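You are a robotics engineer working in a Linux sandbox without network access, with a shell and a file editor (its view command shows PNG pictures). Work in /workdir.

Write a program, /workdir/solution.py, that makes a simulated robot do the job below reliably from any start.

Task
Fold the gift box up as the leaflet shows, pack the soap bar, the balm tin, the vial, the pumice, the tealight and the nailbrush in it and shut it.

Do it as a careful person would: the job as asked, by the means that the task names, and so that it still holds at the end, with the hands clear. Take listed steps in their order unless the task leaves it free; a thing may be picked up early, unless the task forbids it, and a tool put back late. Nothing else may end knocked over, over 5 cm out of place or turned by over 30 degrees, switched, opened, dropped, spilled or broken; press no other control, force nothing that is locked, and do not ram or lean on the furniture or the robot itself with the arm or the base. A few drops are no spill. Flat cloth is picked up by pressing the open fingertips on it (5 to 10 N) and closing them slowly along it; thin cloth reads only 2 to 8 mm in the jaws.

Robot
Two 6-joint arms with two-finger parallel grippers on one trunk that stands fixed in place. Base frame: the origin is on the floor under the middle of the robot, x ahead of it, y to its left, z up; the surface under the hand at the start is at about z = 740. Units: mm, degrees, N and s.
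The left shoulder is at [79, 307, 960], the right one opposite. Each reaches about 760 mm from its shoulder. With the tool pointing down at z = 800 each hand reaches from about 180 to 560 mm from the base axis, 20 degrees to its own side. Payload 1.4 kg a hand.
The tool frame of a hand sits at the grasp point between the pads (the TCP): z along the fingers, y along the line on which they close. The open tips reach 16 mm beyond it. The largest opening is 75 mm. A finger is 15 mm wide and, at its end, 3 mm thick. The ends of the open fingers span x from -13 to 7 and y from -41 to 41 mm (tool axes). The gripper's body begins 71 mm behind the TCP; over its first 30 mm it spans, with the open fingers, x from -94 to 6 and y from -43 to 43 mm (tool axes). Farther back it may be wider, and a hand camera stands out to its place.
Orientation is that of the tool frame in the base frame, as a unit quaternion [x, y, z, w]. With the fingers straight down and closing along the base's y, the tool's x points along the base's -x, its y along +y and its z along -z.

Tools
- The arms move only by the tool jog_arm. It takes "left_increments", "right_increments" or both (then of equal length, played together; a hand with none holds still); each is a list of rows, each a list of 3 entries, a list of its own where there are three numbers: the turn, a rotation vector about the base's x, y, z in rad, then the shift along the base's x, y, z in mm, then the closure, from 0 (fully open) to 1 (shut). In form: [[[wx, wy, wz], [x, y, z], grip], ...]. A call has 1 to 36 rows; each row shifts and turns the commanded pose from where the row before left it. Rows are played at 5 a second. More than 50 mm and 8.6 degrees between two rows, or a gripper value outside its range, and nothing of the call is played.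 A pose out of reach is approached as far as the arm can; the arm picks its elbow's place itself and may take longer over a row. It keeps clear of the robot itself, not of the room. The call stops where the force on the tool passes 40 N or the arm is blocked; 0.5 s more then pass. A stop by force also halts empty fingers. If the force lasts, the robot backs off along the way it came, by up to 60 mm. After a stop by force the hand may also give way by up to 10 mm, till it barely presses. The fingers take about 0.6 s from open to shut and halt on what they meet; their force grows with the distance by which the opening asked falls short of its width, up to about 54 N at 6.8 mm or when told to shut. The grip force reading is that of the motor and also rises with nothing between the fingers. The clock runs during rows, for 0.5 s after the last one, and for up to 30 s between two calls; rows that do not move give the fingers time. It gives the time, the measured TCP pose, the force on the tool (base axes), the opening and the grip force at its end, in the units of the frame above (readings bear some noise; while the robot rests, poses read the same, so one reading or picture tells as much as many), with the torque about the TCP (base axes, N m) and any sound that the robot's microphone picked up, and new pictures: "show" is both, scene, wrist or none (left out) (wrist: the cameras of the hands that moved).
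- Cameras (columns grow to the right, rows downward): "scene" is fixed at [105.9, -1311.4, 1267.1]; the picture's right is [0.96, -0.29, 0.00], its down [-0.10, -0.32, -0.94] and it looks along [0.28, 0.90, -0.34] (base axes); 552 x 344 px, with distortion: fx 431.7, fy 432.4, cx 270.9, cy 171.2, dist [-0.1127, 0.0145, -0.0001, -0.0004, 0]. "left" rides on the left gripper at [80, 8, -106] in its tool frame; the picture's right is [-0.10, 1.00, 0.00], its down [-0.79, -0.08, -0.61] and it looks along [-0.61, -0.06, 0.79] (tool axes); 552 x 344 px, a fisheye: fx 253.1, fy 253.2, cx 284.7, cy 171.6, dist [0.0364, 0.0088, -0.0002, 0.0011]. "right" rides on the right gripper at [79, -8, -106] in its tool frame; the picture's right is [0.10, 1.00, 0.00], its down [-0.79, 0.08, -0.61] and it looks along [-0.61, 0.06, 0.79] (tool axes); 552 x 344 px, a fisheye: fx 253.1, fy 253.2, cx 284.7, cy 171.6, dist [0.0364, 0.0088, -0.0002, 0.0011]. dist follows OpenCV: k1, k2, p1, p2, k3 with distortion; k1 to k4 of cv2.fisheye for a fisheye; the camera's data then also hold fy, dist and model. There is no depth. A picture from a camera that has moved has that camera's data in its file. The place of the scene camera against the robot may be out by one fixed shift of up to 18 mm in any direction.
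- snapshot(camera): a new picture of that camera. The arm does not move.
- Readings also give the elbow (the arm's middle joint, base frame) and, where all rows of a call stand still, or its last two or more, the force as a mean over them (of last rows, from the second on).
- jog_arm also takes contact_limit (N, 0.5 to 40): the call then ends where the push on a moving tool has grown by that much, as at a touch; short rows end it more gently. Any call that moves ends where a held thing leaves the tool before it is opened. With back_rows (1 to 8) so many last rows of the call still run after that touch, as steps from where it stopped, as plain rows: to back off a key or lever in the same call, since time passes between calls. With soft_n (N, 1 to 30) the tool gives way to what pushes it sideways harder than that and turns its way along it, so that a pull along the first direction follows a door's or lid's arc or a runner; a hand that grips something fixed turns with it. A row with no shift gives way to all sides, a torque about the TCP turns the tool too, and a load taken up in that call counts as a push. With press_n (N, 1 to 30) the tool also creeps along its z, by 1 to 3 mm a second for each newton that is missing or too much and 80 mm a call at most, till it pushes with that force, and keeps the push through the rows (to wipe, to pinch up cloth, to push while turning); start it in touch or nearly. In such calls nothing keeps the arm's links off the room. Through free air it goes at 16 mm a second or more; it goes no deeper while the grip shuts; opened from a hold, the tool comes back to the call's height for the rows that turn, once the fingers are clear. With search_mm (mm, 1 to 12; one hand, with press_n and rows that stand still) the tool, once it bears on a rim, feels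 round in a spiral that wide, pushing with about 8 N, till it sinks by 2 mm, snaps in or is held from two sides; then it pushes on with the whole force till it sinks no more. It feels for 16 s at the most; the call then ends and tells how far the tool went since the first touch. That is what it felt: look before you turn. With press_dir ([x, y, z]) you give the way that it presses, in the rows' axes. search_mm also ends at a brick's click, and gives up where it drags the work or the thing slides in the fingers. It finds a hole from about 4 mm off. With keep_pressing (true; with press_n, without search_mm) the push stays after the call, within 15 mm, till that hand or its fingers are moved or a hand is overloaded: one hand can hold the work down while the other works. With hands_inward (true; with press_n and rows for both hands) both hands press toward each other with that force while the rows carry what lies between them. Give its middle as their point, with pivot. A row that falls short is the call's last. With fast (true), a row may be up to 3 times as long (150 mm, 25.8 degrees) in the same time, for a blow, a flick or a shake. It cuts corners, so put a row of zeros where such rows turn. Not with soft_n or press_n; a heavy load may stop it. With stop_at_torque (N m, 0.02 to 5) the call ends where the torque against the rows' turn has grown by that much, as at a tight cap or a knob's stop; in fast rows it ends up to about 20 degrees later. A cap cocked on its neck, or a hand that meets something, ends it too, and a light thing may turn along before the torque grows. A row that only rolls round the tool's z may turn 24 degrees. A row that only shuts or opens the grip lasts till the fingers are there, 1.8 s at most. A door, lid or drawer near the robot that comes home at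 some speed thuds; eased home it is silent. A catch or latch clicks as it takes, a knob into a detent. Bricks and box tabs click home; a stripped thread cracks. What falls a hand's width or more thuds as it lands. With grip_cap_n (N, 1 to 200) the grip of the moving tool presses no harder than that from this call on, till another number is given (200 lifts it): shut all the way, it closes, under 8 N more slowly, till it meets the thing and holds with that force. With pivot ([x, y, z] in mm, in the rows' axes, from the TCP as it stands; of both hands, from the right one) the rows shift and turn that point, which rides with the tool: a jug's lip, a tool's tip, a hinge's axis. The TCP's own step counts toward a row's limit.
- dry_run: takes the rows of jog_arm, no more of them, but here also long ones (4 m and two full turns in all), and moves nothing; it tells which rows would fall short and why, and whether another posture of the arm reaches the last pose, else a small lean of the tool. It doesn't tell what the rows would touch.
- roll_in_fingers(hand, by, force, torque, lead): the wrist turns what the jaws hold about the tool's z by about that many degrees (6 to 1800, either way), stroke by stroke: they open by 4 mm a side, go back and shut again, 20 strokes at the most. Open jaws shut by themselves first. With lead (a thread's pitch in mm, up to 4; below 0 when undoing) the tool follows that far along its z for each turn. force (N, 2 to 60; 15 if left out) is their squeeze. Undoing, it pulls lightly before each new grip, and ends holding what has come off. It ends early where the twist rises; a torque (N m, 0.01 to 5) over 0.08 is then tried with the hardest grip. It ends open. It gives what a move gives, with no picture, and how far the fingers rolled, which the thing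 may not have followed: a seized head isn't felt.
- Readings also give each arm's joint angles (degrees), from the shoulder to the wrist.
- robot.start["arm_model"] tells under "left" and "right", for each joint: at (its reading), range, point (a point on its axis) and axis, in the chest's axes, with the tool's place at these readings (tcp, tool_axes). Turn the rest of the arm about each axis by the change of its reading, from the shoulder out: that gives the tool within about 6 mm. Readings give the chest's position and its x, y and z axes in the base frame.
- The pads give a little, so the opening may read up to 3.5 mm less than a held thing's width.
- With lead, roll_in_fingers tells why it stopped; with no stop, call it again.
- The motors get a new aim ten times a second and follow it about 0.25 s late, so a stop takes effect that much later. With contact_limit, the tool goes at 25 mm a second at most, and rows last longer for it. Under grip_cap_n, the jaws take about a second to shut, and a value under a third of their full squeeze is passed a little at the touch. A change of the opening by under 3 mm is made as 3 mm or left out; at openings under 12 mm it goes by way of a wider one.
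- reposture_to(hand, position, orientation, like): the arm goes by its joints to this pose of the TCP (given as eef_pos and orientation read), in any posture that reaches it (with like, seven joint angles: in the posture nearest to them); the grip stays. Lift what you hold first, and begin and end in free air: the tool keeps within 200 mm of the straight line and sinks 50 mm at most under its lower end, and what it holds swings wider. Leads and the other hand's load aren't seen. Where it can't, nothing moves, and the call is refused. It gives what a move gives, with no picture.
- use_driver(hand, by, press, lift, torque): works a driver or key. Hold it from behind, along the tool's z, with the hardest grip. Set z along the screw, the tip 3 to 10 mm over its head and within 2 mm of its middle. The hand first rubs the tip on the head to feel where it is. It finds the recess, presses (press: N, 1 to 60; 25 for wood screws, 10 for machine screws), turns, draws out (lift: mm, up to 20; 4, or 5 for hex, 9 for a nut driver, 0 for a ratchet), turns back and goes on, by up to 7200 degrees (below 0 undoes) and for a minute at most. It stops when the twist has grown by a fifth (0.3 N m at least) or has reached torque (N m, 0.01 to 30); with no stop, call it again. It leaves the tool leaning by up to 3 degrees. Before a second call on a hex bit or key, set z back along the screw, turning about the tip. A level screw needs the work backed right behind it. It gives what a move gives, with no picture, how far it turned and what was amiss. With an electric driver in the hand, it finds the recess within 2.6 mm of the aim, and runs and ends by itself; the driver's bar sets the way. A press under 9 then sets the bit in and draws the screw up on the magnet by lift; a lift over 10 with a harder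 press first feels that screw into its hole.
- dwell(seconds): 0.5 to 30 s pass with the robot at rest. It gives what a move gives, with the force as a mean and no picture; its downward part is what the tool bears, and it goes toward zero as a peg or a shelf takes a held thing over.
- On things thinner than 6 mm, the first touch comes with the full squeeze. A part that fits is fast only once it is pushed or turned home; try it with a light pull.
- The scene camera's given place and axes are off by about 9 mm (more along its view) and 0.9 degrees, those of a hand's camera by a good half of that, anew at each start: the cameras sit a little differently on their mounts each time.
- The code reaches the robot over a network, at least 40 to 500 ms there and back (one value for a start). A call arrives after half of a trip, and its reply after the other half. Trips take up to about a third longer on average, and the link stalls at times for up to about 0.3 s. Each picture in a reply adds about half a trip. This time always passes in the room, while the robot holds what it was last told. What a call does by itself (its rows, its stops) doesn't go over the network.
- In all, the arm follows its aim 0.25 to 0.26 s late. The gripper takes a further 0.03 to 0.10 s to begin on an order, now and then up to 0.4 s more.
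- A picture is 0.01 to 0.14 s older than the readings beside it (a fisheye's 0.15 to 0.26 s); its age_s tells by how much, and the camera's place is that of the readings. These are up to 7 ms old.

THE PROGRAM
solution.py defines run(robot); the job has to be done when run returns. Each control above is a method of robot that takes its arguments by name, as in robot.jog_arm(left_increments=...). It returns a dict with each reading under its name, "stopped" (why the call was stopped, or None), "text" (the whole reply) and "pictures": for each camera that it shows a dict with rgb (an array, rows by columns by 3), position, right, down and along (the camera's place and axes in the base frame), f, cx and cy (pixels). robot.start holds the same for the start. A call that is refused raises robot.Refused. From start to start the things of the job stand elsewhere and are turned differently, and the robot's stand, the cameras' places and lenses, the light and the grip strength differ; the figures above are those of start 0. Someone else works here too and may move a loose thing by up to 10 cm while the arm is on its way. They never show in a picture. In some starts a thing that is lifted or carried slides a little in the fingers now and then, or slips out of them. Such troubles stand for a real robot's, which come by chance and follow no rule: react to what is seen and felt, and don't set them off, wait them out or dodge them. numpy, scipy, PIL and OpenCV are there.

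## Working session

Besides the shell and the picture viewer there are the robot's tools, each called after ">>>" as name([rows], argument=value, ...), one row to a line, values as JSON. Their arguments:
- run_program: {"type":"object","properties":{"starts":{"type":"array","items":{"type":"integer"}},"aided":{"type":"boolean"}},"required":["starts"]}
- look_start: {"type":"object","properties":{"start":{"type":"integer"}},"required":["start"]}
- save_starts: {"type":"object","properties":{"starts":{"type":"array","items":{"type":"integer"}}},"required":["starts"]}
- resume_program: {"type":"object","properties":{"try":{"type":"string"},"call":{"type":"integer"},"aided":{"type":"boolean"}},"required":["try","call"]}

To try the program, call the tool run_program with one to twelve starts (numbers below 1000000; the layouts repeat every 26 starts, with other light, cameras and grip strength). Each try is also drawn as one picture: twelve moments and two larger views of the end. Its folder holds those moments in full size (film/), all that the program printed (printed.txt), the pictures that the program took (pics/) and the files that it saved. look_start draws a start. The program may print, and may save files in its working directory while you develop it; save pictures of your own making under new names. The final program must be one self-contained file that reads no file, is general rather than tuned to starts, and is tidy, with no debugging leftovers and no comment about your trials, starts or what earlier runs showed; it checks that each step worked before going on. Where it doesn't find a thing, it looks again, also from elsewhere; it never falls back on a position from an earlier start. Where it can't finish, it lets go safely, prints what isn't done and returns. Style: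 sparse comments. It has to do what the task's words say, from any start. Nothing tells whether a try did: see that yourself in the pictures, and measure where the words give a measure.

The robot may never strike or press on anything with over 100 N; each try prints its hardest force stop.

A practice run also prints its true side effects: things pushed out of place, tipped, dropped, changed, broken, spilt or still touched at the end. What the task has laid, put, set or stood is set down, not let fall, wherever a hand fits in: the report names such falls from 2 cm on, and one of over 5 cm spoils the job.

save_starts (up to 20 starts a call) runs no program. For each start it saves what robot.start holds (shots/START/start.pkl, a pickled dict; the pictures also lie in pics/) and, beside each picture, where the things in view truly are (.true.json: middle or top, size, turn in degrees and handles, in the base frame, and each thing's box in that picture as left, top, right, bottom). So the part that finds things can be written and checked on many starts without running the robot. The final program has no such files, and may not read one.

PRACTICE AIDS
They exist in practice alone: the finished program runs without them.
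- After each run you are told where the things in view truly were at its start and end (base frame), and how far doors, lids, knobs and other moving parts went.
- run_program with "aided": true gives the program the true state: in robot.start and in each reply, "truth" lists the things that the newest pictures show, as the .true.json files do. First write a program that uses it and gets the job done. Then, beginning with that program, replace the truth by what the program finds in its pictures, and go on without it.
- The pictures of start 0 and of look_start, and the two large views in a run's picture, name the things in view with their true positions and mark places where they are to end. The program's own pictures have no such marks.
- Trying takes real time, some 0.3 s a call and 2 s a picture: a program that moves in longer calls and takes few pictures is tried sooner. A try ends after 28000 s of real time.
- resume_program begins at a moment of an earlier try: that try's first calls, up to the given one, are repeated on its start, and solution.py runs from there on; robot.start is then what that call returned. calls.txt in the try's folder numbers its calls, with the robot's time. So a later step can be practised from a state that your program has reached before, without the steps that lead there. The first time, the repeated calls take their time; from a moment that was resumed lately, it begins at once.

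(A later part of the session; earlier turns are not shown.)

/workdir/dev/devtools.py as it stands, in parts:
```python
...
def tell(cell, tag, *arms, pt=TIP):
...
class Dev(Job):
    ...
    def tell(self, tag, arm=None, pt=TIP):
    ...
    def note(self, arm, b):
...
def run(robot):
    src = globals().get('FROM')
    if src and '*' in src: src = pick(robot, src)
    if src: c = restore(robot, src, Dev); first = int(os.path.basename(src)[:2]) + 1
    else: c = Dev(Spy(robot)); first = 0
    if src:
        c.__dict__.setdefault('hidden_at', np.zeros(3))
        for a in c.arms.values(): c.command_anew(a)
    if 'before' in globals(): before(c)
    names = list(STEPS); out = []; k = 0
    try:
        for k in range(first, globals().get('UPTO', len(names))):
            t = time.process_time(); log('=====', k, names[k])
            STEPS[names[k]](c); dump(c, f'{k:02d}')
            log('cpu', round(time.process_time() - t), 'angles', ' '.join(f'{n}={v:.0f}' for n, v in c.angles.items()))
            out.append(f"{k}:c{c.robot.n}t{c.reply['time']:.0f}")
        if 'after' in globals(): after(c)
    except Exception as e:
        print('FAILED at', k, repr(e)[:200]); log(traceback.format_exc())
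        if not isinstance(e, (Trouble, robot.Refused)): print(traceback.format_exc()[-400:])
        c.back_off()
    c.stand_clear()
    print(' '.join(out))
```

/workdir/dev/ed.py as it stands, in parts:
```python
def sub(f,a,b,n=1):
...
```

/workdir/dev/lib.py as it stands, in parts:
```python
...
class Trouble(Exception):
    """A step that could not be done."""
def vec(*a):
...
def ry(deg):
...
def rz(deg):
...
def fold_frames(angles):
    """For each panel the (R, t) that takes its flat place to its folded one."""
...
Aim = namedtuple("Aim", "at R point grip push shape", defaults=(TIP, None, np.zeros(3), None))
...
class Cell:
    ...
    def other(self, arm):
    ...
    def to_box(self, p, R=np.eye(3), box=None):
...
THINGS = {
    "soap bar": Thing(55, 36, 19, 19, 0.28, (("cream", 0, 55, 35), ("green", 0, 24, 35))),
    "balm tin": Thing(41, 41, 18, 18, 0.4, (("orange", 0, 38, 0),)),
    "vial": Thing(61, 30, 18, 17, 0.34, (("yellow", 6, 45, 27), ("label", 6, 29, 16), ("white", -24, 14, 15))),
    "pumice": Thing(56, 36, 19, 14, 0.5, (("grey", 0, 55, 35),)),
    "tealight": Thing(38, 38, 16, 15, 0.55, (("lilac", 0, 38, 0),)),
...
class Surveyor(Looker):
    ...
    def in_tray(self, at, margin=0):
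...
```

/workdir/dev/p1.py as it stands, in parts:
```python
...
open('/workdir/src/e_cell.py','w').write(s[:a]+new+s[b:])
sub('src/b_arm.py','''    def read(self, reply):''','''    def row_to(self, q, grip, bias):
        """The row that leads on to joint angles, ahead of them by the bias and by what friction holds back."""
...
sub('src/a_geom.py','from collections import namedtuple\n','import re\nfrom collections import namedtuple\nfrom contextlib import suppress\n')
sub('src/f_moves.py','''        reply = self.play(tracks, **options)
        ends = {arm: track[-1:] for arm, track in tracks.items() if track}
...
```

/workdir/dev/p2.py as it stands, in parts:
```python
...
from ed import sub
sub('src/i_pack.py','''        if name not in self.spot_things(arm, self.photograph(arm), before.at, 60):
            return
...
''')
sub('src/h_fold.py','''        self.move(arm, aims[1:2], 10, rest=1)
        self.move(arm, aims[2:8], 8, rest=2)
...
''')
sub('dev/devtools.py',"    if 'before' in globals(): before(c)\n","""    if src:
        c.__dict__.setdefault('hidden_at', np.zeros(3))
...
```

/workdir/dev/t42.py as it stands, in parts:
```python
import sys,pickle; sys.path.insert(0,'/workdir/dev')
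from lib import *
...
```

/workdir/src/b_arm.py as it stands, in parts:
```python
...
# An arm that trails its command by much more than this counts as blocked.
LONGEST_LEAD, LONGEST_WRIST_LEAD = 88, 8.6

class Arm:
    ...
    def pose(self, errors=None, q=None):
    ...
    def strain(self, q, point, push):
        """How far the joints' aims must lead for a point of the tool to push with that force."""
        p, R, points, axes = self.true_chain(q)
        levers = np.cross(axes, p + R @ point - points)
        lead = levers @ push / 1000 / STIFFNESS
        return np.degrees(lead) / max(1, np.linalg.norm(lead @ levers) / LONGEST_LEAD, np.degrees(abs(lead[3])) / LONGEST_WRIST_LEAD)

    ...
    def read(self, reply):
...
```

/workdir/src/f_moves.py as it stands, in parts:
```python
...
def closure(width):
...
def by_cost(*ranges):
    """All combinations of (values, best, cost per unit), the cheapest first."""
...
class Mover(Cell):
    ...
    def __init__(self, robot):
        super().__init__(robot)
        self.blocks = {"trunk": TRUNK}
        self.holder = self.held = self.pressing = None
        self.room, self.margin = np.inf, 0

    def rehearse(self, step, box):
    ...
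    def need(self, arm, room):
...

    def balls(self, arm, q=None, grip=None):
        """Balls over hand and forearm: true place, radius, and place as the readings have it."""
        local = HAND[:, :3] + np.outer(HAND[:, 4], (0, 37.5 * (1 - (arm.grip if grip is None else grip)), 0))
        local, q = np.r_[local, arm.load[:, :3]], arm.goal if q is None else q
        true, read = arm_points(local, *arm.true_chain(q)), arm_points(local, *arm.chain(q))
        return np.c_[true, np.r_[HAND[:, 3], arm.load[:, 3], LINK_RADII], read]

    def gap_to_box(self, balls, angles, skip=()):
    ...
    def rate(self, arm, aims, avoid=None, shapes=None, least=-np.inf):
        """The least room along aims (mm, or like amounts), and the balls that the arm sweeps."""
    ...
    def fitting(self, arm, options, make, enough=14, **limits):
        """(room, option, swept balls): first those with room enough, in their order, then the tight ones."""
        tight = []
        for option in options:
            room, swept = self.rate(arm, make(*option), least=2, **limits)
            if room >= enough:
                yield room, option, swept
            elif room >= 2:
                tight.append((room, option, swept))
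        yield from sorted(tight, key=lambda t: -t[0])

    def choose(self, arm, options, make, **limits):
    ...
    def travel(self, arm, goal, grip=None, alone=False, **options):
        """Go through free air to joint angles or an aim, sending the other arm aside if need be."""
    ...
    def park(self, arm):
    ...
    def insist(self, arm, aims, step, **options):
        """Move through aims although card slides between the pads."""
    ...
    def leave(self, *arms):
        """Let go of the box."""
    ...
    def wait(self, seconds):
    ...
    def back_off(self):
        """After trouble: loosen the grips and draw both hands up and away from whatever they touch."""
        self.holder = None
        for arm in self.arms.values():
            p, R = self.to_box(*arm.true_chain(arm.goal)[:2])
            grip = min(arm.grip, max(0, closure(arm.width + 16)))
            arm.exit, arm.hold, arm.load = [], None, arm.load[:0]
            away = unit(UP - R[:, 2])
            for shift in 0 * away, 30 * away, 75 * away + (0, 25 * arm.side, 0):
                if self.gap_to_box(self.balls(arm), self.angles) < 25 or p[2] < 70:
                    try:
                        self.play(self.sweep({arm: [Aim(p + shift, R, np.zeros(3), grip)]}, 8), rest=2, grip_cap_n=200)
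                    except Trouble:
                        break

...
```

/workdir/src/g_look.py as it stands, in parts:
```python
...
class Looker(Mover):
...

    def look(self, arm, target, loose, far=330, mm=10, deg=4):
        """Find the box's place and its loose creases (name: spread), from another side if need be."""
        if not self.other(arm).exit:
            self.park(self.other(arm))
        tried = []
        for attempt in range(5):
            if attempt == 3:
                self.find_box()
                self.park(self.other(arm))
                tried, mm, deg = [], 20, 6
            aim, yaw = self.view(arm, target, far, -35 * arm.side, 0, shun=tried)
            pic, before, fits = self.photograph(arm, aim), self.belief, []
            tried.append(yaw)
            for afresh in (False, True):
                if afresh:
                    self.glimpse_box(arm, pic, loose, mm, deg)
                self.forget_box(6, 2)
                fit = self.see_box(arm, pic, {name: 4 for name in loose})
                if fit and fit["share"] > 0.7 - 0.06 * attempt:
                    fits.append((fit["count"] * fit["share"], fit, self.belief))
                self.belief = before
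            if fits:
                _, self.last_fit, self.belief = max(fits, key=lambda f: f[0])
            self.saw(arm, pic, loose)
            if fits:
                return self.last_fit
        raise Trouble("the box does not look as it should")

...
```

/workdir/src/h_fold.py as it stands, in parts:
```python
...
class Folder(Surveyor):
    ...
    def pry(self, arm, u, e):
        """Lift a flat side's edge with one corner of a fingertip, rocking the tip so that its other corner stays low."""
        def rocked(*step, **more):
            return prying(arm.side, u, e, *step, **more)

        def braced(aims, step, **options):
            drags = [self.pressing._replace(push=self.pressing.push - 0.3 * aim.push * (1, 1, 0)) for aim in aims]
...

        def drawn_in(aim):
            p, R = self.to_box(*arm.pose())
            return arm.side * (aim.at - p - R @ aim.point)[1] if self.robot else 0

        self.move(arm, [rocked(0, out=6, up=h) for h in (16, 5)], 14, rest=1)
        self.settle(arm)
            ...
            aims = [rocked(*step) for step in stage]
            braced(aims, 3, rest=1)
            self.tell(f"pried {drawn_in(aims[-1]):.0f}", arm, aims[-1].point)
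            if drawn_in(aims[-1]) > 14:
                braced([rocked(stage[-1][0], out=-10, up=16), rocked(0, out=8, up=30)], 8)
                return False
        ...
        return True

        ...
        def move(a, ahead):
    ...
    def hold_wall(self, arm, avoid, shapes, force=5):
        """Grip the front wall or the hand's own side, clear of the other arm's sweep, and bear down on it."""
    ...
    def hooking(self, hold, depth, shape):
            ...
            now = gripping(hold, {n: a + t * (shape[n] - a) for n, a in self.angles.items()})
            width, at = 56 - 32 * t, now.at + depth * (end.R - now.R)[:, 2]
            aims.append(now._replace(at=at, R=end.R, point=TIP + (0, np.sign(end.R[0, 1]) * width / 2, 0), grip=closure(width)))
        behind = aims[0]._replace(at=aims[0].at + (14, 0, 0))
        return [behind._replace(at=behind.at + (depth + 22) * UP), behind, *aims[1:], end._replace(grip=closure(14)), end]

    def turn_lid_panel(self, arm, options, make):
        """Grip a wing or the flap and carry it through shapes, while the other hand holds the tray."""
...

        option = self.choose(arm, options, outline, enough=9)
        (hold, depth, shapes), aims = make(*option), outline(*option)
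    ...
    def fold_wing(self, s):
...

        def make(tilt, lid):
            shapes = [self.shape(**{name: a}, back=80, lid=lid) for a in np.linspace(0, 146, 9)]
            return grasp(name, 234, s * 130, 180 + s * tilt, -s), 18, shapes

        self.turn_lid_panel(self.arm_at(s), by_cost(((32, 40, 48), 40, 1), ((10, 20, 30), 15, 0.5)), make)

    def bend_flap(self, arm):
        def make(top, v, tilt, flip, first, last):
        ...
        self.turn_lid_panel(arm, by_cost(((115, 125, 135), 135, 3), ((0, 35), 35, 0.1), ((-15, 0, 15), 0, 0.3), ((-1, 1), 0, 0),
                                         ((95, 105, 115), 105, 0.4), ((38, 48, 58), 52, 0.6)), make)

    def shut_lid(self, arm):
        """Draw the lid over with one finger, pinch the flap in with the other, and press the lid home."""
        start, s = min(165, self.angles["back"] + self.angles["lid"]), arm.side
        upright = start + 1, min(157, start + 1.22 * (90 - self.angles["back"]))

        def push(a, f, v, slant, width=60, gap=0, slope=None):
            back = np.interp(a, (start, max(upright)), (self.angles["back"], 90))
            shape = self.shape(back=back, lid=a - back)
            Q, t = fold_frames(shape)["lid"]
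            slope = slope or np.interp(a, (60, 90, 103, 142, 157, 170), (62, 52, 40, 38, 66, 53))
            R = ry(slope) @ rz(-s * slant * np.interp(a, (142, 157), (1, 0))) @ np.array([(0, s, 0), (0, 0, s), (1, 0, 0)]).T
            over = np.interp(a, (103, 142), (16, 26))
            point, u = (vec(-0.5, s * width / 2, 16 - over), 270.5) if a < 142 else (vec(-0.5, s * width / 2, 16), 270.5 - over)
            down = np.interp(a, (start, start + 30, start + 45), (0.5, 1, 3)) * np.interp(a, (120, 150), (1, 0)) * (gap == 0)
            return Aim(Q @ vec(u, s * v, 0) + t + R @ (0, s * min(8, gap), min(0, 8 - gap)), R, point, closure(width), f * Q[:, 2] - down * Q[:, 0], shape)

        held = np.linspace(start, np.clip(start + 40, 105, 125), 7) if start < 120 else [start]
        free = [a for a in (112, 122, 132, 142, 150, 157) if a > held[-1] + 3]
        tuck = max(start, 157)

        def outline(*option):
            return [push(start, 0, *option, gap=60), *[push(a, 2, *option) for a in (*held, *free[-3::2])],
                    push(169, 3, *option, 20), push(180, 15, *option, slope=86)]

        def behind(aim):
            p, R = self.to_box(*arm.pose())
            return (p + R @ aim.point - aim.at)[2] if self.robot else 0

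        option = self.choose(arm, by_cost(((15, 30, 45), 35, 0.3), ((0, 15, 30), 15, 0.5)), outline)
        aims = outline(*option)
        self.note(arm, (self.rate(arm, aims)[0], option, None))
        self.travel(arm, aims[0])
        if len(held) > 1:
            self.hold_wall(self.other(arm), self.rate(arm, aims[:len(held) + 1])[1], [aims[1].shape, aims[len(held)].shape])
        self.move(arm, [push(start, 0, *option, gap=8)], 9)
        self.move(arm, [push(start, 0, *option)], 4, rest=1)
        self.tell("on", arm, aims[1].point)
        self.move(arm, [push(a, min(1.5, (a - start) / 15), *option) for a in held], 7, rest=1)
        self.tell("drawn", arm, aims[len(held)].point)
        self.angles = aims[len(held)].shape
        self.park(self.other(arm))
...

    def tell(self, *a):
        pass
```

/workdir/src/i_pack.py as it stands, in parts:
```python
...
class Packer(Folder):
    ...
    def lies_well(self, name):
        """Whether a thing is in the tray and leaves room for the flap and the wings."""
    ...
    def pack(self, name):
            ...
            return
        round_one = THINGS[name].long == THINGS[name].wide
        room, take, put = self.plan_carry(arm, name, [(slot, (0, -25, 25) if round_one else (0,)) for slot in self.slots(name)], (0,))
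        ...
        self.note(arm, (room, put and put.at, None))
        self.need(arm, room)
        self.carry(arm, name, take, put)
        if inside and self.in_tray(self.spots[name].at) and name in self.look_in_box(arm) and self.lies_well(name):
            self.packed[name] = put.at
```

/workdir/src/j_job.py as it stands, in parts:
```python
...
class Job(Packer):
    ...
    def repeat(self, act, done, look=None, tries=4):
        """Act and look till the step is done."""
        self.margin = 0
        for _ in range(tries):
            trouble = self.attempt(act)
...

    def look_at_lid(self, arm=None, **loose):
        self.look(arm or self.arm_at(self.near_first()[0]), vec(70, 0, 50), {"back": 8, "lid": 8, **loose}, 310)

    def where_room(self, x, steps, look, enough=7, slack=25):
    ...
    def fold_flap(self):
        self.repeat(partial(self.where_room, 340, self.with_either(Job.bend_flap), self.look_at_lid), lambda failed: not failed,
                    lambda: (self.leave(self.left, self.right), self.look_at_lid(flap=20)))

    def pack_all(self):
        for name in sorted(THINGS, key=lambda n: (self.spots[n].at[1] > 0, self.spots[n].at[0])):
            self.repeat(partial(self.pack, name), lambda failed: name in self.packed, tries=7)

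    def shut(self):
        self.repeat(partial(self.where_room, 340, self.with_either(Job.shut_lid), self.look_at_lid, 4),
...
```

```bash
cd /workdir && cat > dev/p3.py <<'E'
import sys; sys.path.insert(0,'/workdir/dev')
from ed import sub
sub('src/b_arm.py','LONGEST_LEAD, LONGEST_WRIST_LEAD = 88, 8.6','LONGEST_LEAD, LONGEST_WRIST_LEAD = 88, vec(7.4, 8.4)')
sub('src/b_arm.py','''        return np.degrees(lead) / max(1, np.linalg.norm(lead @ levers) / LONGEST_LEAD, np.degrees(abs(lead[3])) / LONGEST_WRIST_LEAD)''',
'''        return np.degrees(lead) / max(1, np.linalg.norm(lead @ levers) / LONGEST_LEAD, *np.degrees(abs(lead[3:5])) / LONGEST_WRIST_LEAD)''')
sub('src/h_fold.py','braced(aims, 3, rest=1)','braced(aims, 2, rest=1)')
# hooking with more margin behind
sub('src/h_fold.py','width, at = 56 - 32 * t,','width, at = 66 - 42 * t,')
sub('src/h_fold.py','aims[0].at + (14, 0, 0)','aims[0].at + (21, 0, 0)')
sub('src/h_fold.py','def turn_lid_panel(self, arm, options, make):','def turn_lid_panel(self, arm, options, make, enough):')
sub('src/h_fold.py','option = self.choose(arm, options, outline, enough=9)','option = self.choose(arm, options, outline, enough=enough)')
sub('src/h_fold.py','''            shapes = [self.shape(**{name: a}, back=80, lid=lid) for a in np.linspace(0, 146, 9)]''',
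'''            shapes = [self.shape(**{name: a}, back=80, lid=lid, flap=min(0, 140 - a)) for a in np.linspace(0, 149, 9)]''')
sub('src/h_fold.py','((10, 20, 30), 15, 0.5)), make)','((10, 20, 30), 15, 0.5)), make, 9)')
sub('src/h_fold.py','((38, 48, 58), 52, 0.6)), make)','((38, 48, 58), 52, 0.6)), make, 20)')
# shutting
s=open('/workdir/src/h_fold.py').read()
a=s.index("    def shut_lid(self, arm):"); b=s.index("    def tell(self, *a):")
s=s[:a]+'''    def shut_lid(self, arm):
        """Draw the lid over with one finger, pinch the flap in with the other, and press the lid home."""
        sprung, start, s = self.angles, min(165, self.angles["back"] + self.angles["lid"]), arm.side
        upright = start + 1, min(157, start + 1.22 * (90 - sprung["back"]))

        def push(a, f, v, slant, width=60, gap=0, slope=None, steeper=0):
            back = np.interp(a, (start, max(upright)), (sprung["back"], 90))
            shape = self.shape(back=back, lid=a - back)
            Q, t = fold_frames(shape)["lid"]
            slope = slope or np.interp(a, (60, 90, 103, 142, 157, 170), (62, 52, 40, 38, 66, 53)) + steeper
            R = ry(slope) @ rz(-s * slant * np.interp(a, (142, 157), (1, 0))) @ np.array([(0, s, 0), (0, 0, s), (1, 0, 0)]).T
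            over = np.interp(a, (103, 142), (16, 23))
            point, u = (vec(-0.5, s * width / 2, 16 - over), 270.5) if a < 142 else (vec(-0.5, s * width / 2, 16), 270.5 - over)
            down = np.interp(a, (start, start + 30, start + 45), (0.5, 1, 3)) * np.interp(a, (120, 150), (1, 0)) * (gap == 0)
            at = Q @ vec(u, s * v, 0) + t + R @ (0, s * min(8, gap), min(0, 8 - gap))
            return Aim(at, R, point, closure(width), f * Q[:, 2] - down * Q[:, 0], shape)

        held = np.linspace(start, np.clip(start + 40, 105, 125), 7) if start < 120 else [start]
        free = [a for a in (112, 122, 132, 142, 150, 157) if a > held[-1] + 3]
        tuck = max(start, 157)

        def outline(*option):
            return [push(start, 0, *option, gap=60), *[push(a, 2, *option) for a in (*held, *free[-3::2])],
                    push(169, 3, *option, 20), push(180, 15, *option, slope=86)]

        def above(aim):
            return self.lag(arm, aim)[2]

        def tucked(steeper):
            """The pinch takes only with the flap's edge at the front finger's tip; a steeper hand lifts that tip."""
            def pinch(a, f, width=18):
                return push(a, f, *option, width, steeper=steeper)

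            self.move(arm, [pinch(tuck, 1.5, 60)], 5, rest=2)
            self.tell("over", arm, pinch(tuck, 1.5, 60).point)
            if above(pinch(tuck, 1.5, 60)) > 14:
                raise Trouble("a wing catches on a side")
            self.insist(arm, [pinch(tuck, 1.5, 34)._replace(push=vec(0.5, 0, -1.5)), pinch(tuck, 1.5)], 4, rest=3, grip_cap_n=25)
            self.tell("pinched", arm, pinch(tuck, 1.5).point)
            if arm.width < 27 or not self.robot:
                self.insist(arm, [pinch(163, 2), pinch(169, 2)], 4, rest=2)
                self.tell("low", arm, pinch(169, 2).point)
                if above(pinch(169, 2)) < (12 if arm.width > 18.9 else 6):
                    return True
                self.insist(arm, [pinch(tuck - 4, 1)], 5)
            self.insist(arm, [pinch(tuck, 1.5, 60)], 5, rest=2)

        option = self.choose(arm, by_cost(((15, 30, 45), 35, 0.3), ((0, 15, 30), 15, 0.5)), outline)
        aims = outline(*option)
        self.note(arm, (self.rate(arm, aims)[0], option, None))
        self.travel(arm, aims[0])
        if len(held) > 1:
            self.hold_wall(self.other(arm), self.rate(arm, aims[:len(held) + 1])[1], [aims[1].shape, aims[len(held)].shape])
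        self.move(arm, [push(start, 0, *option, gap=8)], 9)
        self.move(arm, [push(start, 0, *option)], 4, rest=1)
        self.tell("on", arm, aims[1].point)
        self.move(arm, [push(a, min(1.5, (a - start) / 15), *option) for a in held], 7, rest=1)
        self.tell("drawn", arm, aims[len(held)].point)
        try:
            self.angles = aims[len(held)].shape
            self.park(self.other(arm))
        finally:
            self.angles = sprung
        self.move(arm, [push(a, 1.8, *option) for a in free[:-1]], 5)
        if not any(map(tucked, (0, 7, 13))):
            raise Trouble("the flap catches on the front wall")
        for a, f, width, slope in ((170, 2.5, 34, 72), (171, 2.5, 60, 86), (176, 3, 60, 86), (180, 5, 60, 86), (180, 14, 60, 86)):
            aim = push(a, f, *option, width, slope=slope)
            self.insist(arm, [aim], 5, rest=2, grip_cap_n=200)
            self.tell(f"{a} {f} {above(aim):.0f}", arm, aim.point)
            if above(aim) > 12:
                raise Trouble("the lid does not go down")
        self.wait(12)
        self.move(arm, [push(180, 0, *option, gap=h, slope=86) for h in (0, 20, 70)], 5)
        self.angles = self.shape(back=90, lid=90)
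        self.tell("off", arm, aim.point)

'''+s[b:]
open('/workdir/src/h_fold.py','w').write(s)
sub('src/h_fold.py','''        def drawn_in(aim):
            p, R = self.to_box(*arm.pose())
            return arm.side * (aim.at - p - R @ aim.point)[1] if self.robot else 0

''','')
sub('src/h_fold.py','''            self.tell(f"pried {drawn_in(aims[-1]):.0f}", arm, aims[-1].point)
            if drawn_in(aims[-1]) > 14:''','''            self.tell("pried", arm, aims[-1].point)
            if arm.side * self.lag(arm, aims[-1])[1] < -14:''')
sub('src/f_moves.py','''    def balls(self, arm, q=None, grip=None):''','''    def lag(self, arm, aim):
        """Where the tool has got to, from its aim."""
        p, R = self.to_box(*arm.pose())
        return p + R @ aim.point - aim.at if self.robot else np.zeros(3)

    def balls(self, arm, q=None, grip=None):''')
sub('src/f_moves.py','''                if self.gap_to_box(self.balls(arm), self.angles) < 25 or p[2] < 70:''','''                if self.gap_to_box(self.balls(arm), self.angles) < 25 or p[2] < 170:''')
sub('src/f_moves.py','''        self.holder = None
        for arm in self.arms.values():
            p, R''','''        self.holder, self.upset = None, True
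        for arm in self.arms.values():
            p, R''')
sub('src/f_moves.py','''        self.room, self.margin = np.inf, 0
''','''        self.room, self.margin, self.upset = np.inf, 0, False
        # The options that the step at hand has taken so far.
        self.taken = []
''')
sub('src/f_moves.py','''            room, swept = self.rate(arm, make(*option), least=2, **limits)
            if room >= enough:''','''            room, swept = self.rate(arm, make(*option), least=2, **limits)
            if self.taken.count((arm.name, *option)) > 1:
                room = min(room, max(2, min(room, enough) - 5))
            if room >= enough:''')
sub('src/f_moves.py','''        self.need(arm, room)
        return option

    def way''','''        self.need(arm, room)
        self.taken = self.taken + [(arm.name, *option)]
        return option

    def way''')
sub('src/f_moves.py','''        self.need(arm, room)
        if self.holder is not other''','''        self.need(arm, room)
        self.taken = self.taken + [(arm.name, *option), (other.name, *hold)]
        if self.holder is not other''')
sub('src/f_moves.py','''        """(room, option, swept balls): first those with room enough, in their order, then the tight ones."""''',
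'''        """(room, option, swept balls): first those with room enough, in their order, then the tight ones and those tried twice."""''')
sub('src/j_job.py','''        self.margin = 0
''','''        self.margin, self.taken = 0, []
''')
sub('src/g_look.py','''        tried = []
        for attempt in range(5):''','''        tried, (mm, deg) = [], (35, 9) if self.upset else (10, 4)
        for attempt in range(5):''')
sub('src/g_look.py','def look(self, arm, target, loose, far=330, mm=10, deg=4):','def look(self, arm, target, loose, far):')
sub('src/g_look.py','''            if fits:
                return self.last_fit''','''            if fits:
                self.upset = False
                return self.last_fit''')
sub('src/j_job.py','''    def look_at_lid(self, arm=None, **loose):
''','''    def look_at_lid(self, arm=None, **loose):
        self.leave(self.left, self.right)
''')
sub('src/j_job.py','''                    lambda: (self.leave(self.left, self.right), self.look_at_lid(flap=20)))''','''                    partial(self.look_at_lid, flap=20))''')
sub('src/j_job.py','''lambda failed: name in self.packed, tries=7)
''','''lambda failed: name in self.packed, tries=7)
        self.blocks = {key: block for key, block in self.blocks.items() if key not in THINGS}
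''')
sub('src/i_pack.py','''        round_one = THINGS''','''        if self.in_tray(self.spots[name].at) and self.lies_well(name) and self.put_at is not None and np.linalg.norm(self.to_box(self.spots[name].at)[0] - self.put_at) < 15:
            self.packed[name] = self.put_at
            return
        round_one = THINGS''')
sub('dev/devtools.py',"c.__dict__.setdefault('hidden_at', np.zeros(3))","[c.__dict__.setdefault(k, v) for k, v in dict(hidden_at=np.zeros(3), taken=[], upset=False).items()]")
E
python dev/p3.py; grep -n "def pack" -A24 src/i_pack.py
```

```text
115:    def pack(self, name):
116-        spot = self.spots[name]
117-        arm = self.nearest_arm(spot.at)
118-        self.park(self.other(arm))
119-        if name not in self.look_for_things(arm, spot.at, 230, 120)[0]:
120-            self.search([name], spot.at)
121-            return
122-        if self.in_tray(self.spots[name].at) and self.lies_well(name) and self.put_at is not None and np.linalg.norm(self.to_box(self.spots[name].at)[0] - self.put_at) < 15:
123-            self.packed[name] = self.put_at
124-            return
125-        round_one = THINGS[name].long == THINGS[name].wide
126-        room, take, put = self.plan_carry(arm, name, [(slot, (0, -25, 25) if round_one else (0,)) for slot in self.slots(name)], (0,))
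127-        inside = take is not None
128-        if not inside:
129-            near = [vec(*(board.at + rz(board.turn)[:2, 0] * k), BOARD_TOP) for board in self.boards for k in (-80, -40, 0, 40, 80)]
130-            near = [p for p in near if all(np.linalg.norm(p - s.at) > 70 for s in self.spots.values())]
131-            near = sorted(near, key=lambda p: np.linalg.norm(p[:2] - (400, 280 * arm.side)))[:2]
132-            goals = [(self.to_box(p)[0], heading(p - arm.points[0]) - self.box[2] + vec(0, -30, 30)) for p in near]
133-            room, take, put = self.plan_carry(arm, name, goals, (0, 90)) if goals else (0, None, None)
134-        self.note(arm, (room, put and put.at, None))
135-        self.need(arm, room)
136-        self.carry(arm, name, take, put)
137-        if inside and self.in_tray(self.spots[name].at) and name in self.look_in_box(arm) and self.lies_well(name):
138-            self.packed[name] = put.at
```

```bash
cd /workdir && wc -l src/*.py && cat src/i_pack.py
```

```text
   110 src/a_geom.py
   120 src/b_arm.py
    78 src/c_box.py
   248 src/d_see.py
   183 src/e_cell.py
   390 src/f_moves.py
   150 src/g_look.py
   182 src/g_survey.py
   548 src/h_fold.py
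   138 src/i_pack.py
   120 src/j_job.py
    12 src/z_run.py
  2279 total


# ---------------------------------------------------------------- packing

# The things go in two behind each other, in three files across the box.
FILES = {56: ("vial", "balm tin"), 0: ("soap bar", "pumice"), -56: ("nailbrush", "tealight")}
LOAD = vec(*[(x, 0, 8, 20) for x in (-16, 0, 16)])


def around(thing, at, heading, lean, tilt, width):
    """The fingers either side of a thing that rests at a place, their slanted edge facing the heading."""
    R = rz(heading) @ ry(-lean) @ rx(tilt) @ DOWN
    deep = 2 + 7 * cos(lean) + 7.5 * abs(sin(lean)) + thing.wide / 2 * abs(sin(tilt))
    return Aim(at, R, TIP - (0, 0, 7) - deep * R[2], closure(min(75, width)))


def raised(aim, mm, **changes):
    return aim._replace(at=aim.at + mm * UP, **changes)


class Packer(Folder):
    def __init__(self, robot):
        super().__init__(robot)
        self.packed = {}
        # Where a thing was out of sight from just above it; if it lies there still, the lid is in the way.
        self.hidden_at = np.zeros(3)

    def slots(self, name):
        """The free places for a thing in the box."""
        v, pair = next((v, pair) for v, pair in FILES.items() if name in pair)
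        long, mate = THINGS[name].long, pair[1 - pair.index(name)]
        gap = (134 - long - THINGS[mate].long) / 3
        rows = [vec(-64 + gap + long / 2, v, CARD), vec(70 - gap - long / 2, v, CARD)]
        if mate in self.packed:
            return [max(rows, key=lambda slot: abs(slot[0] - self.packed[mate][0]))]
        return rows[::-1]

    def finger_room(self, aim, name):
        fingers = self.fingers(aim)
        others = [block for key, block in self.blocks.items() if key != name and block.top > BOARD_TOP]
        return min(gap_to_blocks(fingers, others), self.gap_to_box(fingers, self.angles, ("floor",)))

    def plan_carry(self, arm, name, goals, ways):
        """Aims to take a thing across (way 0) or along (90) and to set it down at a goal (place, headings), with the room they have."""
        thing, spot = THINGS[name], self.spots[name]
        at, turn = self.to_box(spot.at)[0], spot.turn - self.box[2]
        headings = [turn + way + flip for way in ways for flip in (0, 180)] if thing.long > thing.wide else range(-150, 181, 30)
        best = 2, None, None

        def room(aim, lift):
            return min(self.finger_room(aim, name) + 4, self.rate(arm, [aim, raised(aim, lift)], least=2)[0])

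        for lean, tilt in by_cost(((0, 10, 20, 30, 40), 14, 1), ((-8, 0, 8), 0, 3)):
            takes = [around(thing, at, h, lean, tilt, 24 + (thing.wide if abs(sin(h - turn)) < 0.5 else thing.long)) for h in headings]
            take_room, take = max(((min(16, room(aim, 80)), aim) for aim in takes), key=lambda r: r[0])
            if take_room <= best[0]:
                continue
            width = 75 * (1 - take.grip) - 16
            for change in (0, -8, 8):
                puts = [around(thing, place, h, lean + change, tilt, width)._replace(point=take.point) for place, turns in goals for h in turns]
                put_room, put = max(((min(12, room(aim, 85)), aim) for aim in puts), key=lambda r: r[0])
                best = max(best, (min(take_room, put_room) - abs(change) / 4, take, put), key=lambda b: b[0])
            if best[0] >= 8:
                break
        return best

    def carry(self, arm, name, take, put):
        thing, width = THINGS[name], 75 * (1 - put.grip) - 8
        self.travel(arm, raised(take, 70))
        before = self.spots[name]
        if name not in self.spot_things(arm, self.photograph(arm), before.at, 60):
            hidden, self.hidden_at = np.linalg.norm(before.at - self.hidden_at) < 12, before.at
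            if not hidden:
                return
        shift = rz(-self.box[2]) @ (self.spots[name].at - before.at)
        if np.linalg.norm(shift) > 15 or thing.long > thing.wide and abs(wrap(self.spots[name].turn - before.turn, 180)) > 10:
            return
        take = take._replace(at=take.at + shift)
        self.move(arm, [raised(take, 28)], 14, rest=1)
        self.settle(arm)
        self.move(arm, [take], 6, rest=1)
        self.tell("around " + name, arm, take.point)
        self.move(arm, [take._replace(grip=SHUT)], rest=6, grip_cap_n=14)
        self.tell("gripped", arm, take.point)
        self.expect(arm, width - 7, width + 4, "the " + name)
        del self.blocks[name]
        try:
            self.move(arm, [raised(take, 80, grip=SHUT)], 12)
            arm.load = LOAD
            self.travel(arm, raised(put, 85, grip=SHUT))
            arm.load = LOAD[:0]
            self.expect(arm, width - 7, width + 4, "the " + name)
            self.move(arm, [raised(put, 30, grip=SHUT)], 10, rest=1)
            self.settle(arm)
            self.insist(arm, [put._replace(grip=SHUT, push=-1.5 * UP)], 5, rest=2)
            self.tell("down", arm, take.point)
        finally:
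            p, R = arm.pose()
            self.spots[name] = before._replace(at=vec(*(p + R @ take.point)[:2], TABLE))
        self.move(arm, [put], rest=3, grip_cap_n=200)
        self.move(arm, [raised(put, 28)], 6)
        self.move(arm, [raised(put, 85)], 16)

    def lies_well(self, name):
        """Whether a thing is in the tray and leaves room for the flap and the wings."""
        thing, spot = THINGS[name], self.spots[name]
        at, R = self.to_box(spot.at, rz(spot.turn))
        half = np.abs(R[:2, :2]) @ (thing.long, thing.wide) / 2 if thing.long > thing.wide else thing.wide / 2
        return (at[:2] - half > (-63, -95)).all() and (at[:2] + half < (76, 95)).all()

    def look_in_box(self, arm):
        self.look(arm, vec(15, 0, 15), {"back": 6, "lid": 6}, 270)
        return self.spot_things(arm, self.shots[-1].pic, self.to_world(np.zeros(3))[0], 100)

    def pack(self, name):
        spot = self.spots[name]
        arm = self.nearest_arm(spot.at)
        self.park(self.other(arm))
        if name not in self.look_for_things(arm, spot.at, 230, 120)[0]:
            self.search([name], spot.at)
            return
        if self.in_tray(self.spots[name].at) and self.lies_well(name) and self.put_at is not None and np.linalg.norm(self.to_box(self.spots[name].at)[0] - self.put_at) < 15:
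            self.packed[name] = self.put_at
            return
        round_one = THINGS[name].long == THINGS[name].wide
        room, take, put = self.plan_carry(arm, name, [(slot, (0, -25, 25) if round_one else (0,)) for slot in self.slots(name)], (0,))
        inside = take is not None
        if not inside:
            near = [vec(*(board.at + rz(board.turn)[:2, 0] * k), BOARD_TOP) for board in self.boards for k in (-80, -40, 0, 40, 80)]
            near = [p for p in near if all(np.linalg.norm(p - s.at) > 70 for s in self.spots.values())]
            near = sorted(near, key=lambda p: np.linalg.norm(p[:2] - (400, 280 * arm.side)))[:2]
            goals = [(self.to_box(p)[0], heading(p - arm.points[0]) - self.box[2] + vec(0, -30, 30)) for p in near]
            room, take, put = self.plan_carry(arm, name, goals, (0, 90)) if goals else (0, None, None)
        self.note(arm, (room, put and put.at, None))
        self.need(arm, room)
        self.carry(arm, name, take, put)
        if inside and self.in_tray(self.spots[name].at) and name in self.look_in_box(arm) and self.lies_well(name):
            self.packed[name] = put.at
```

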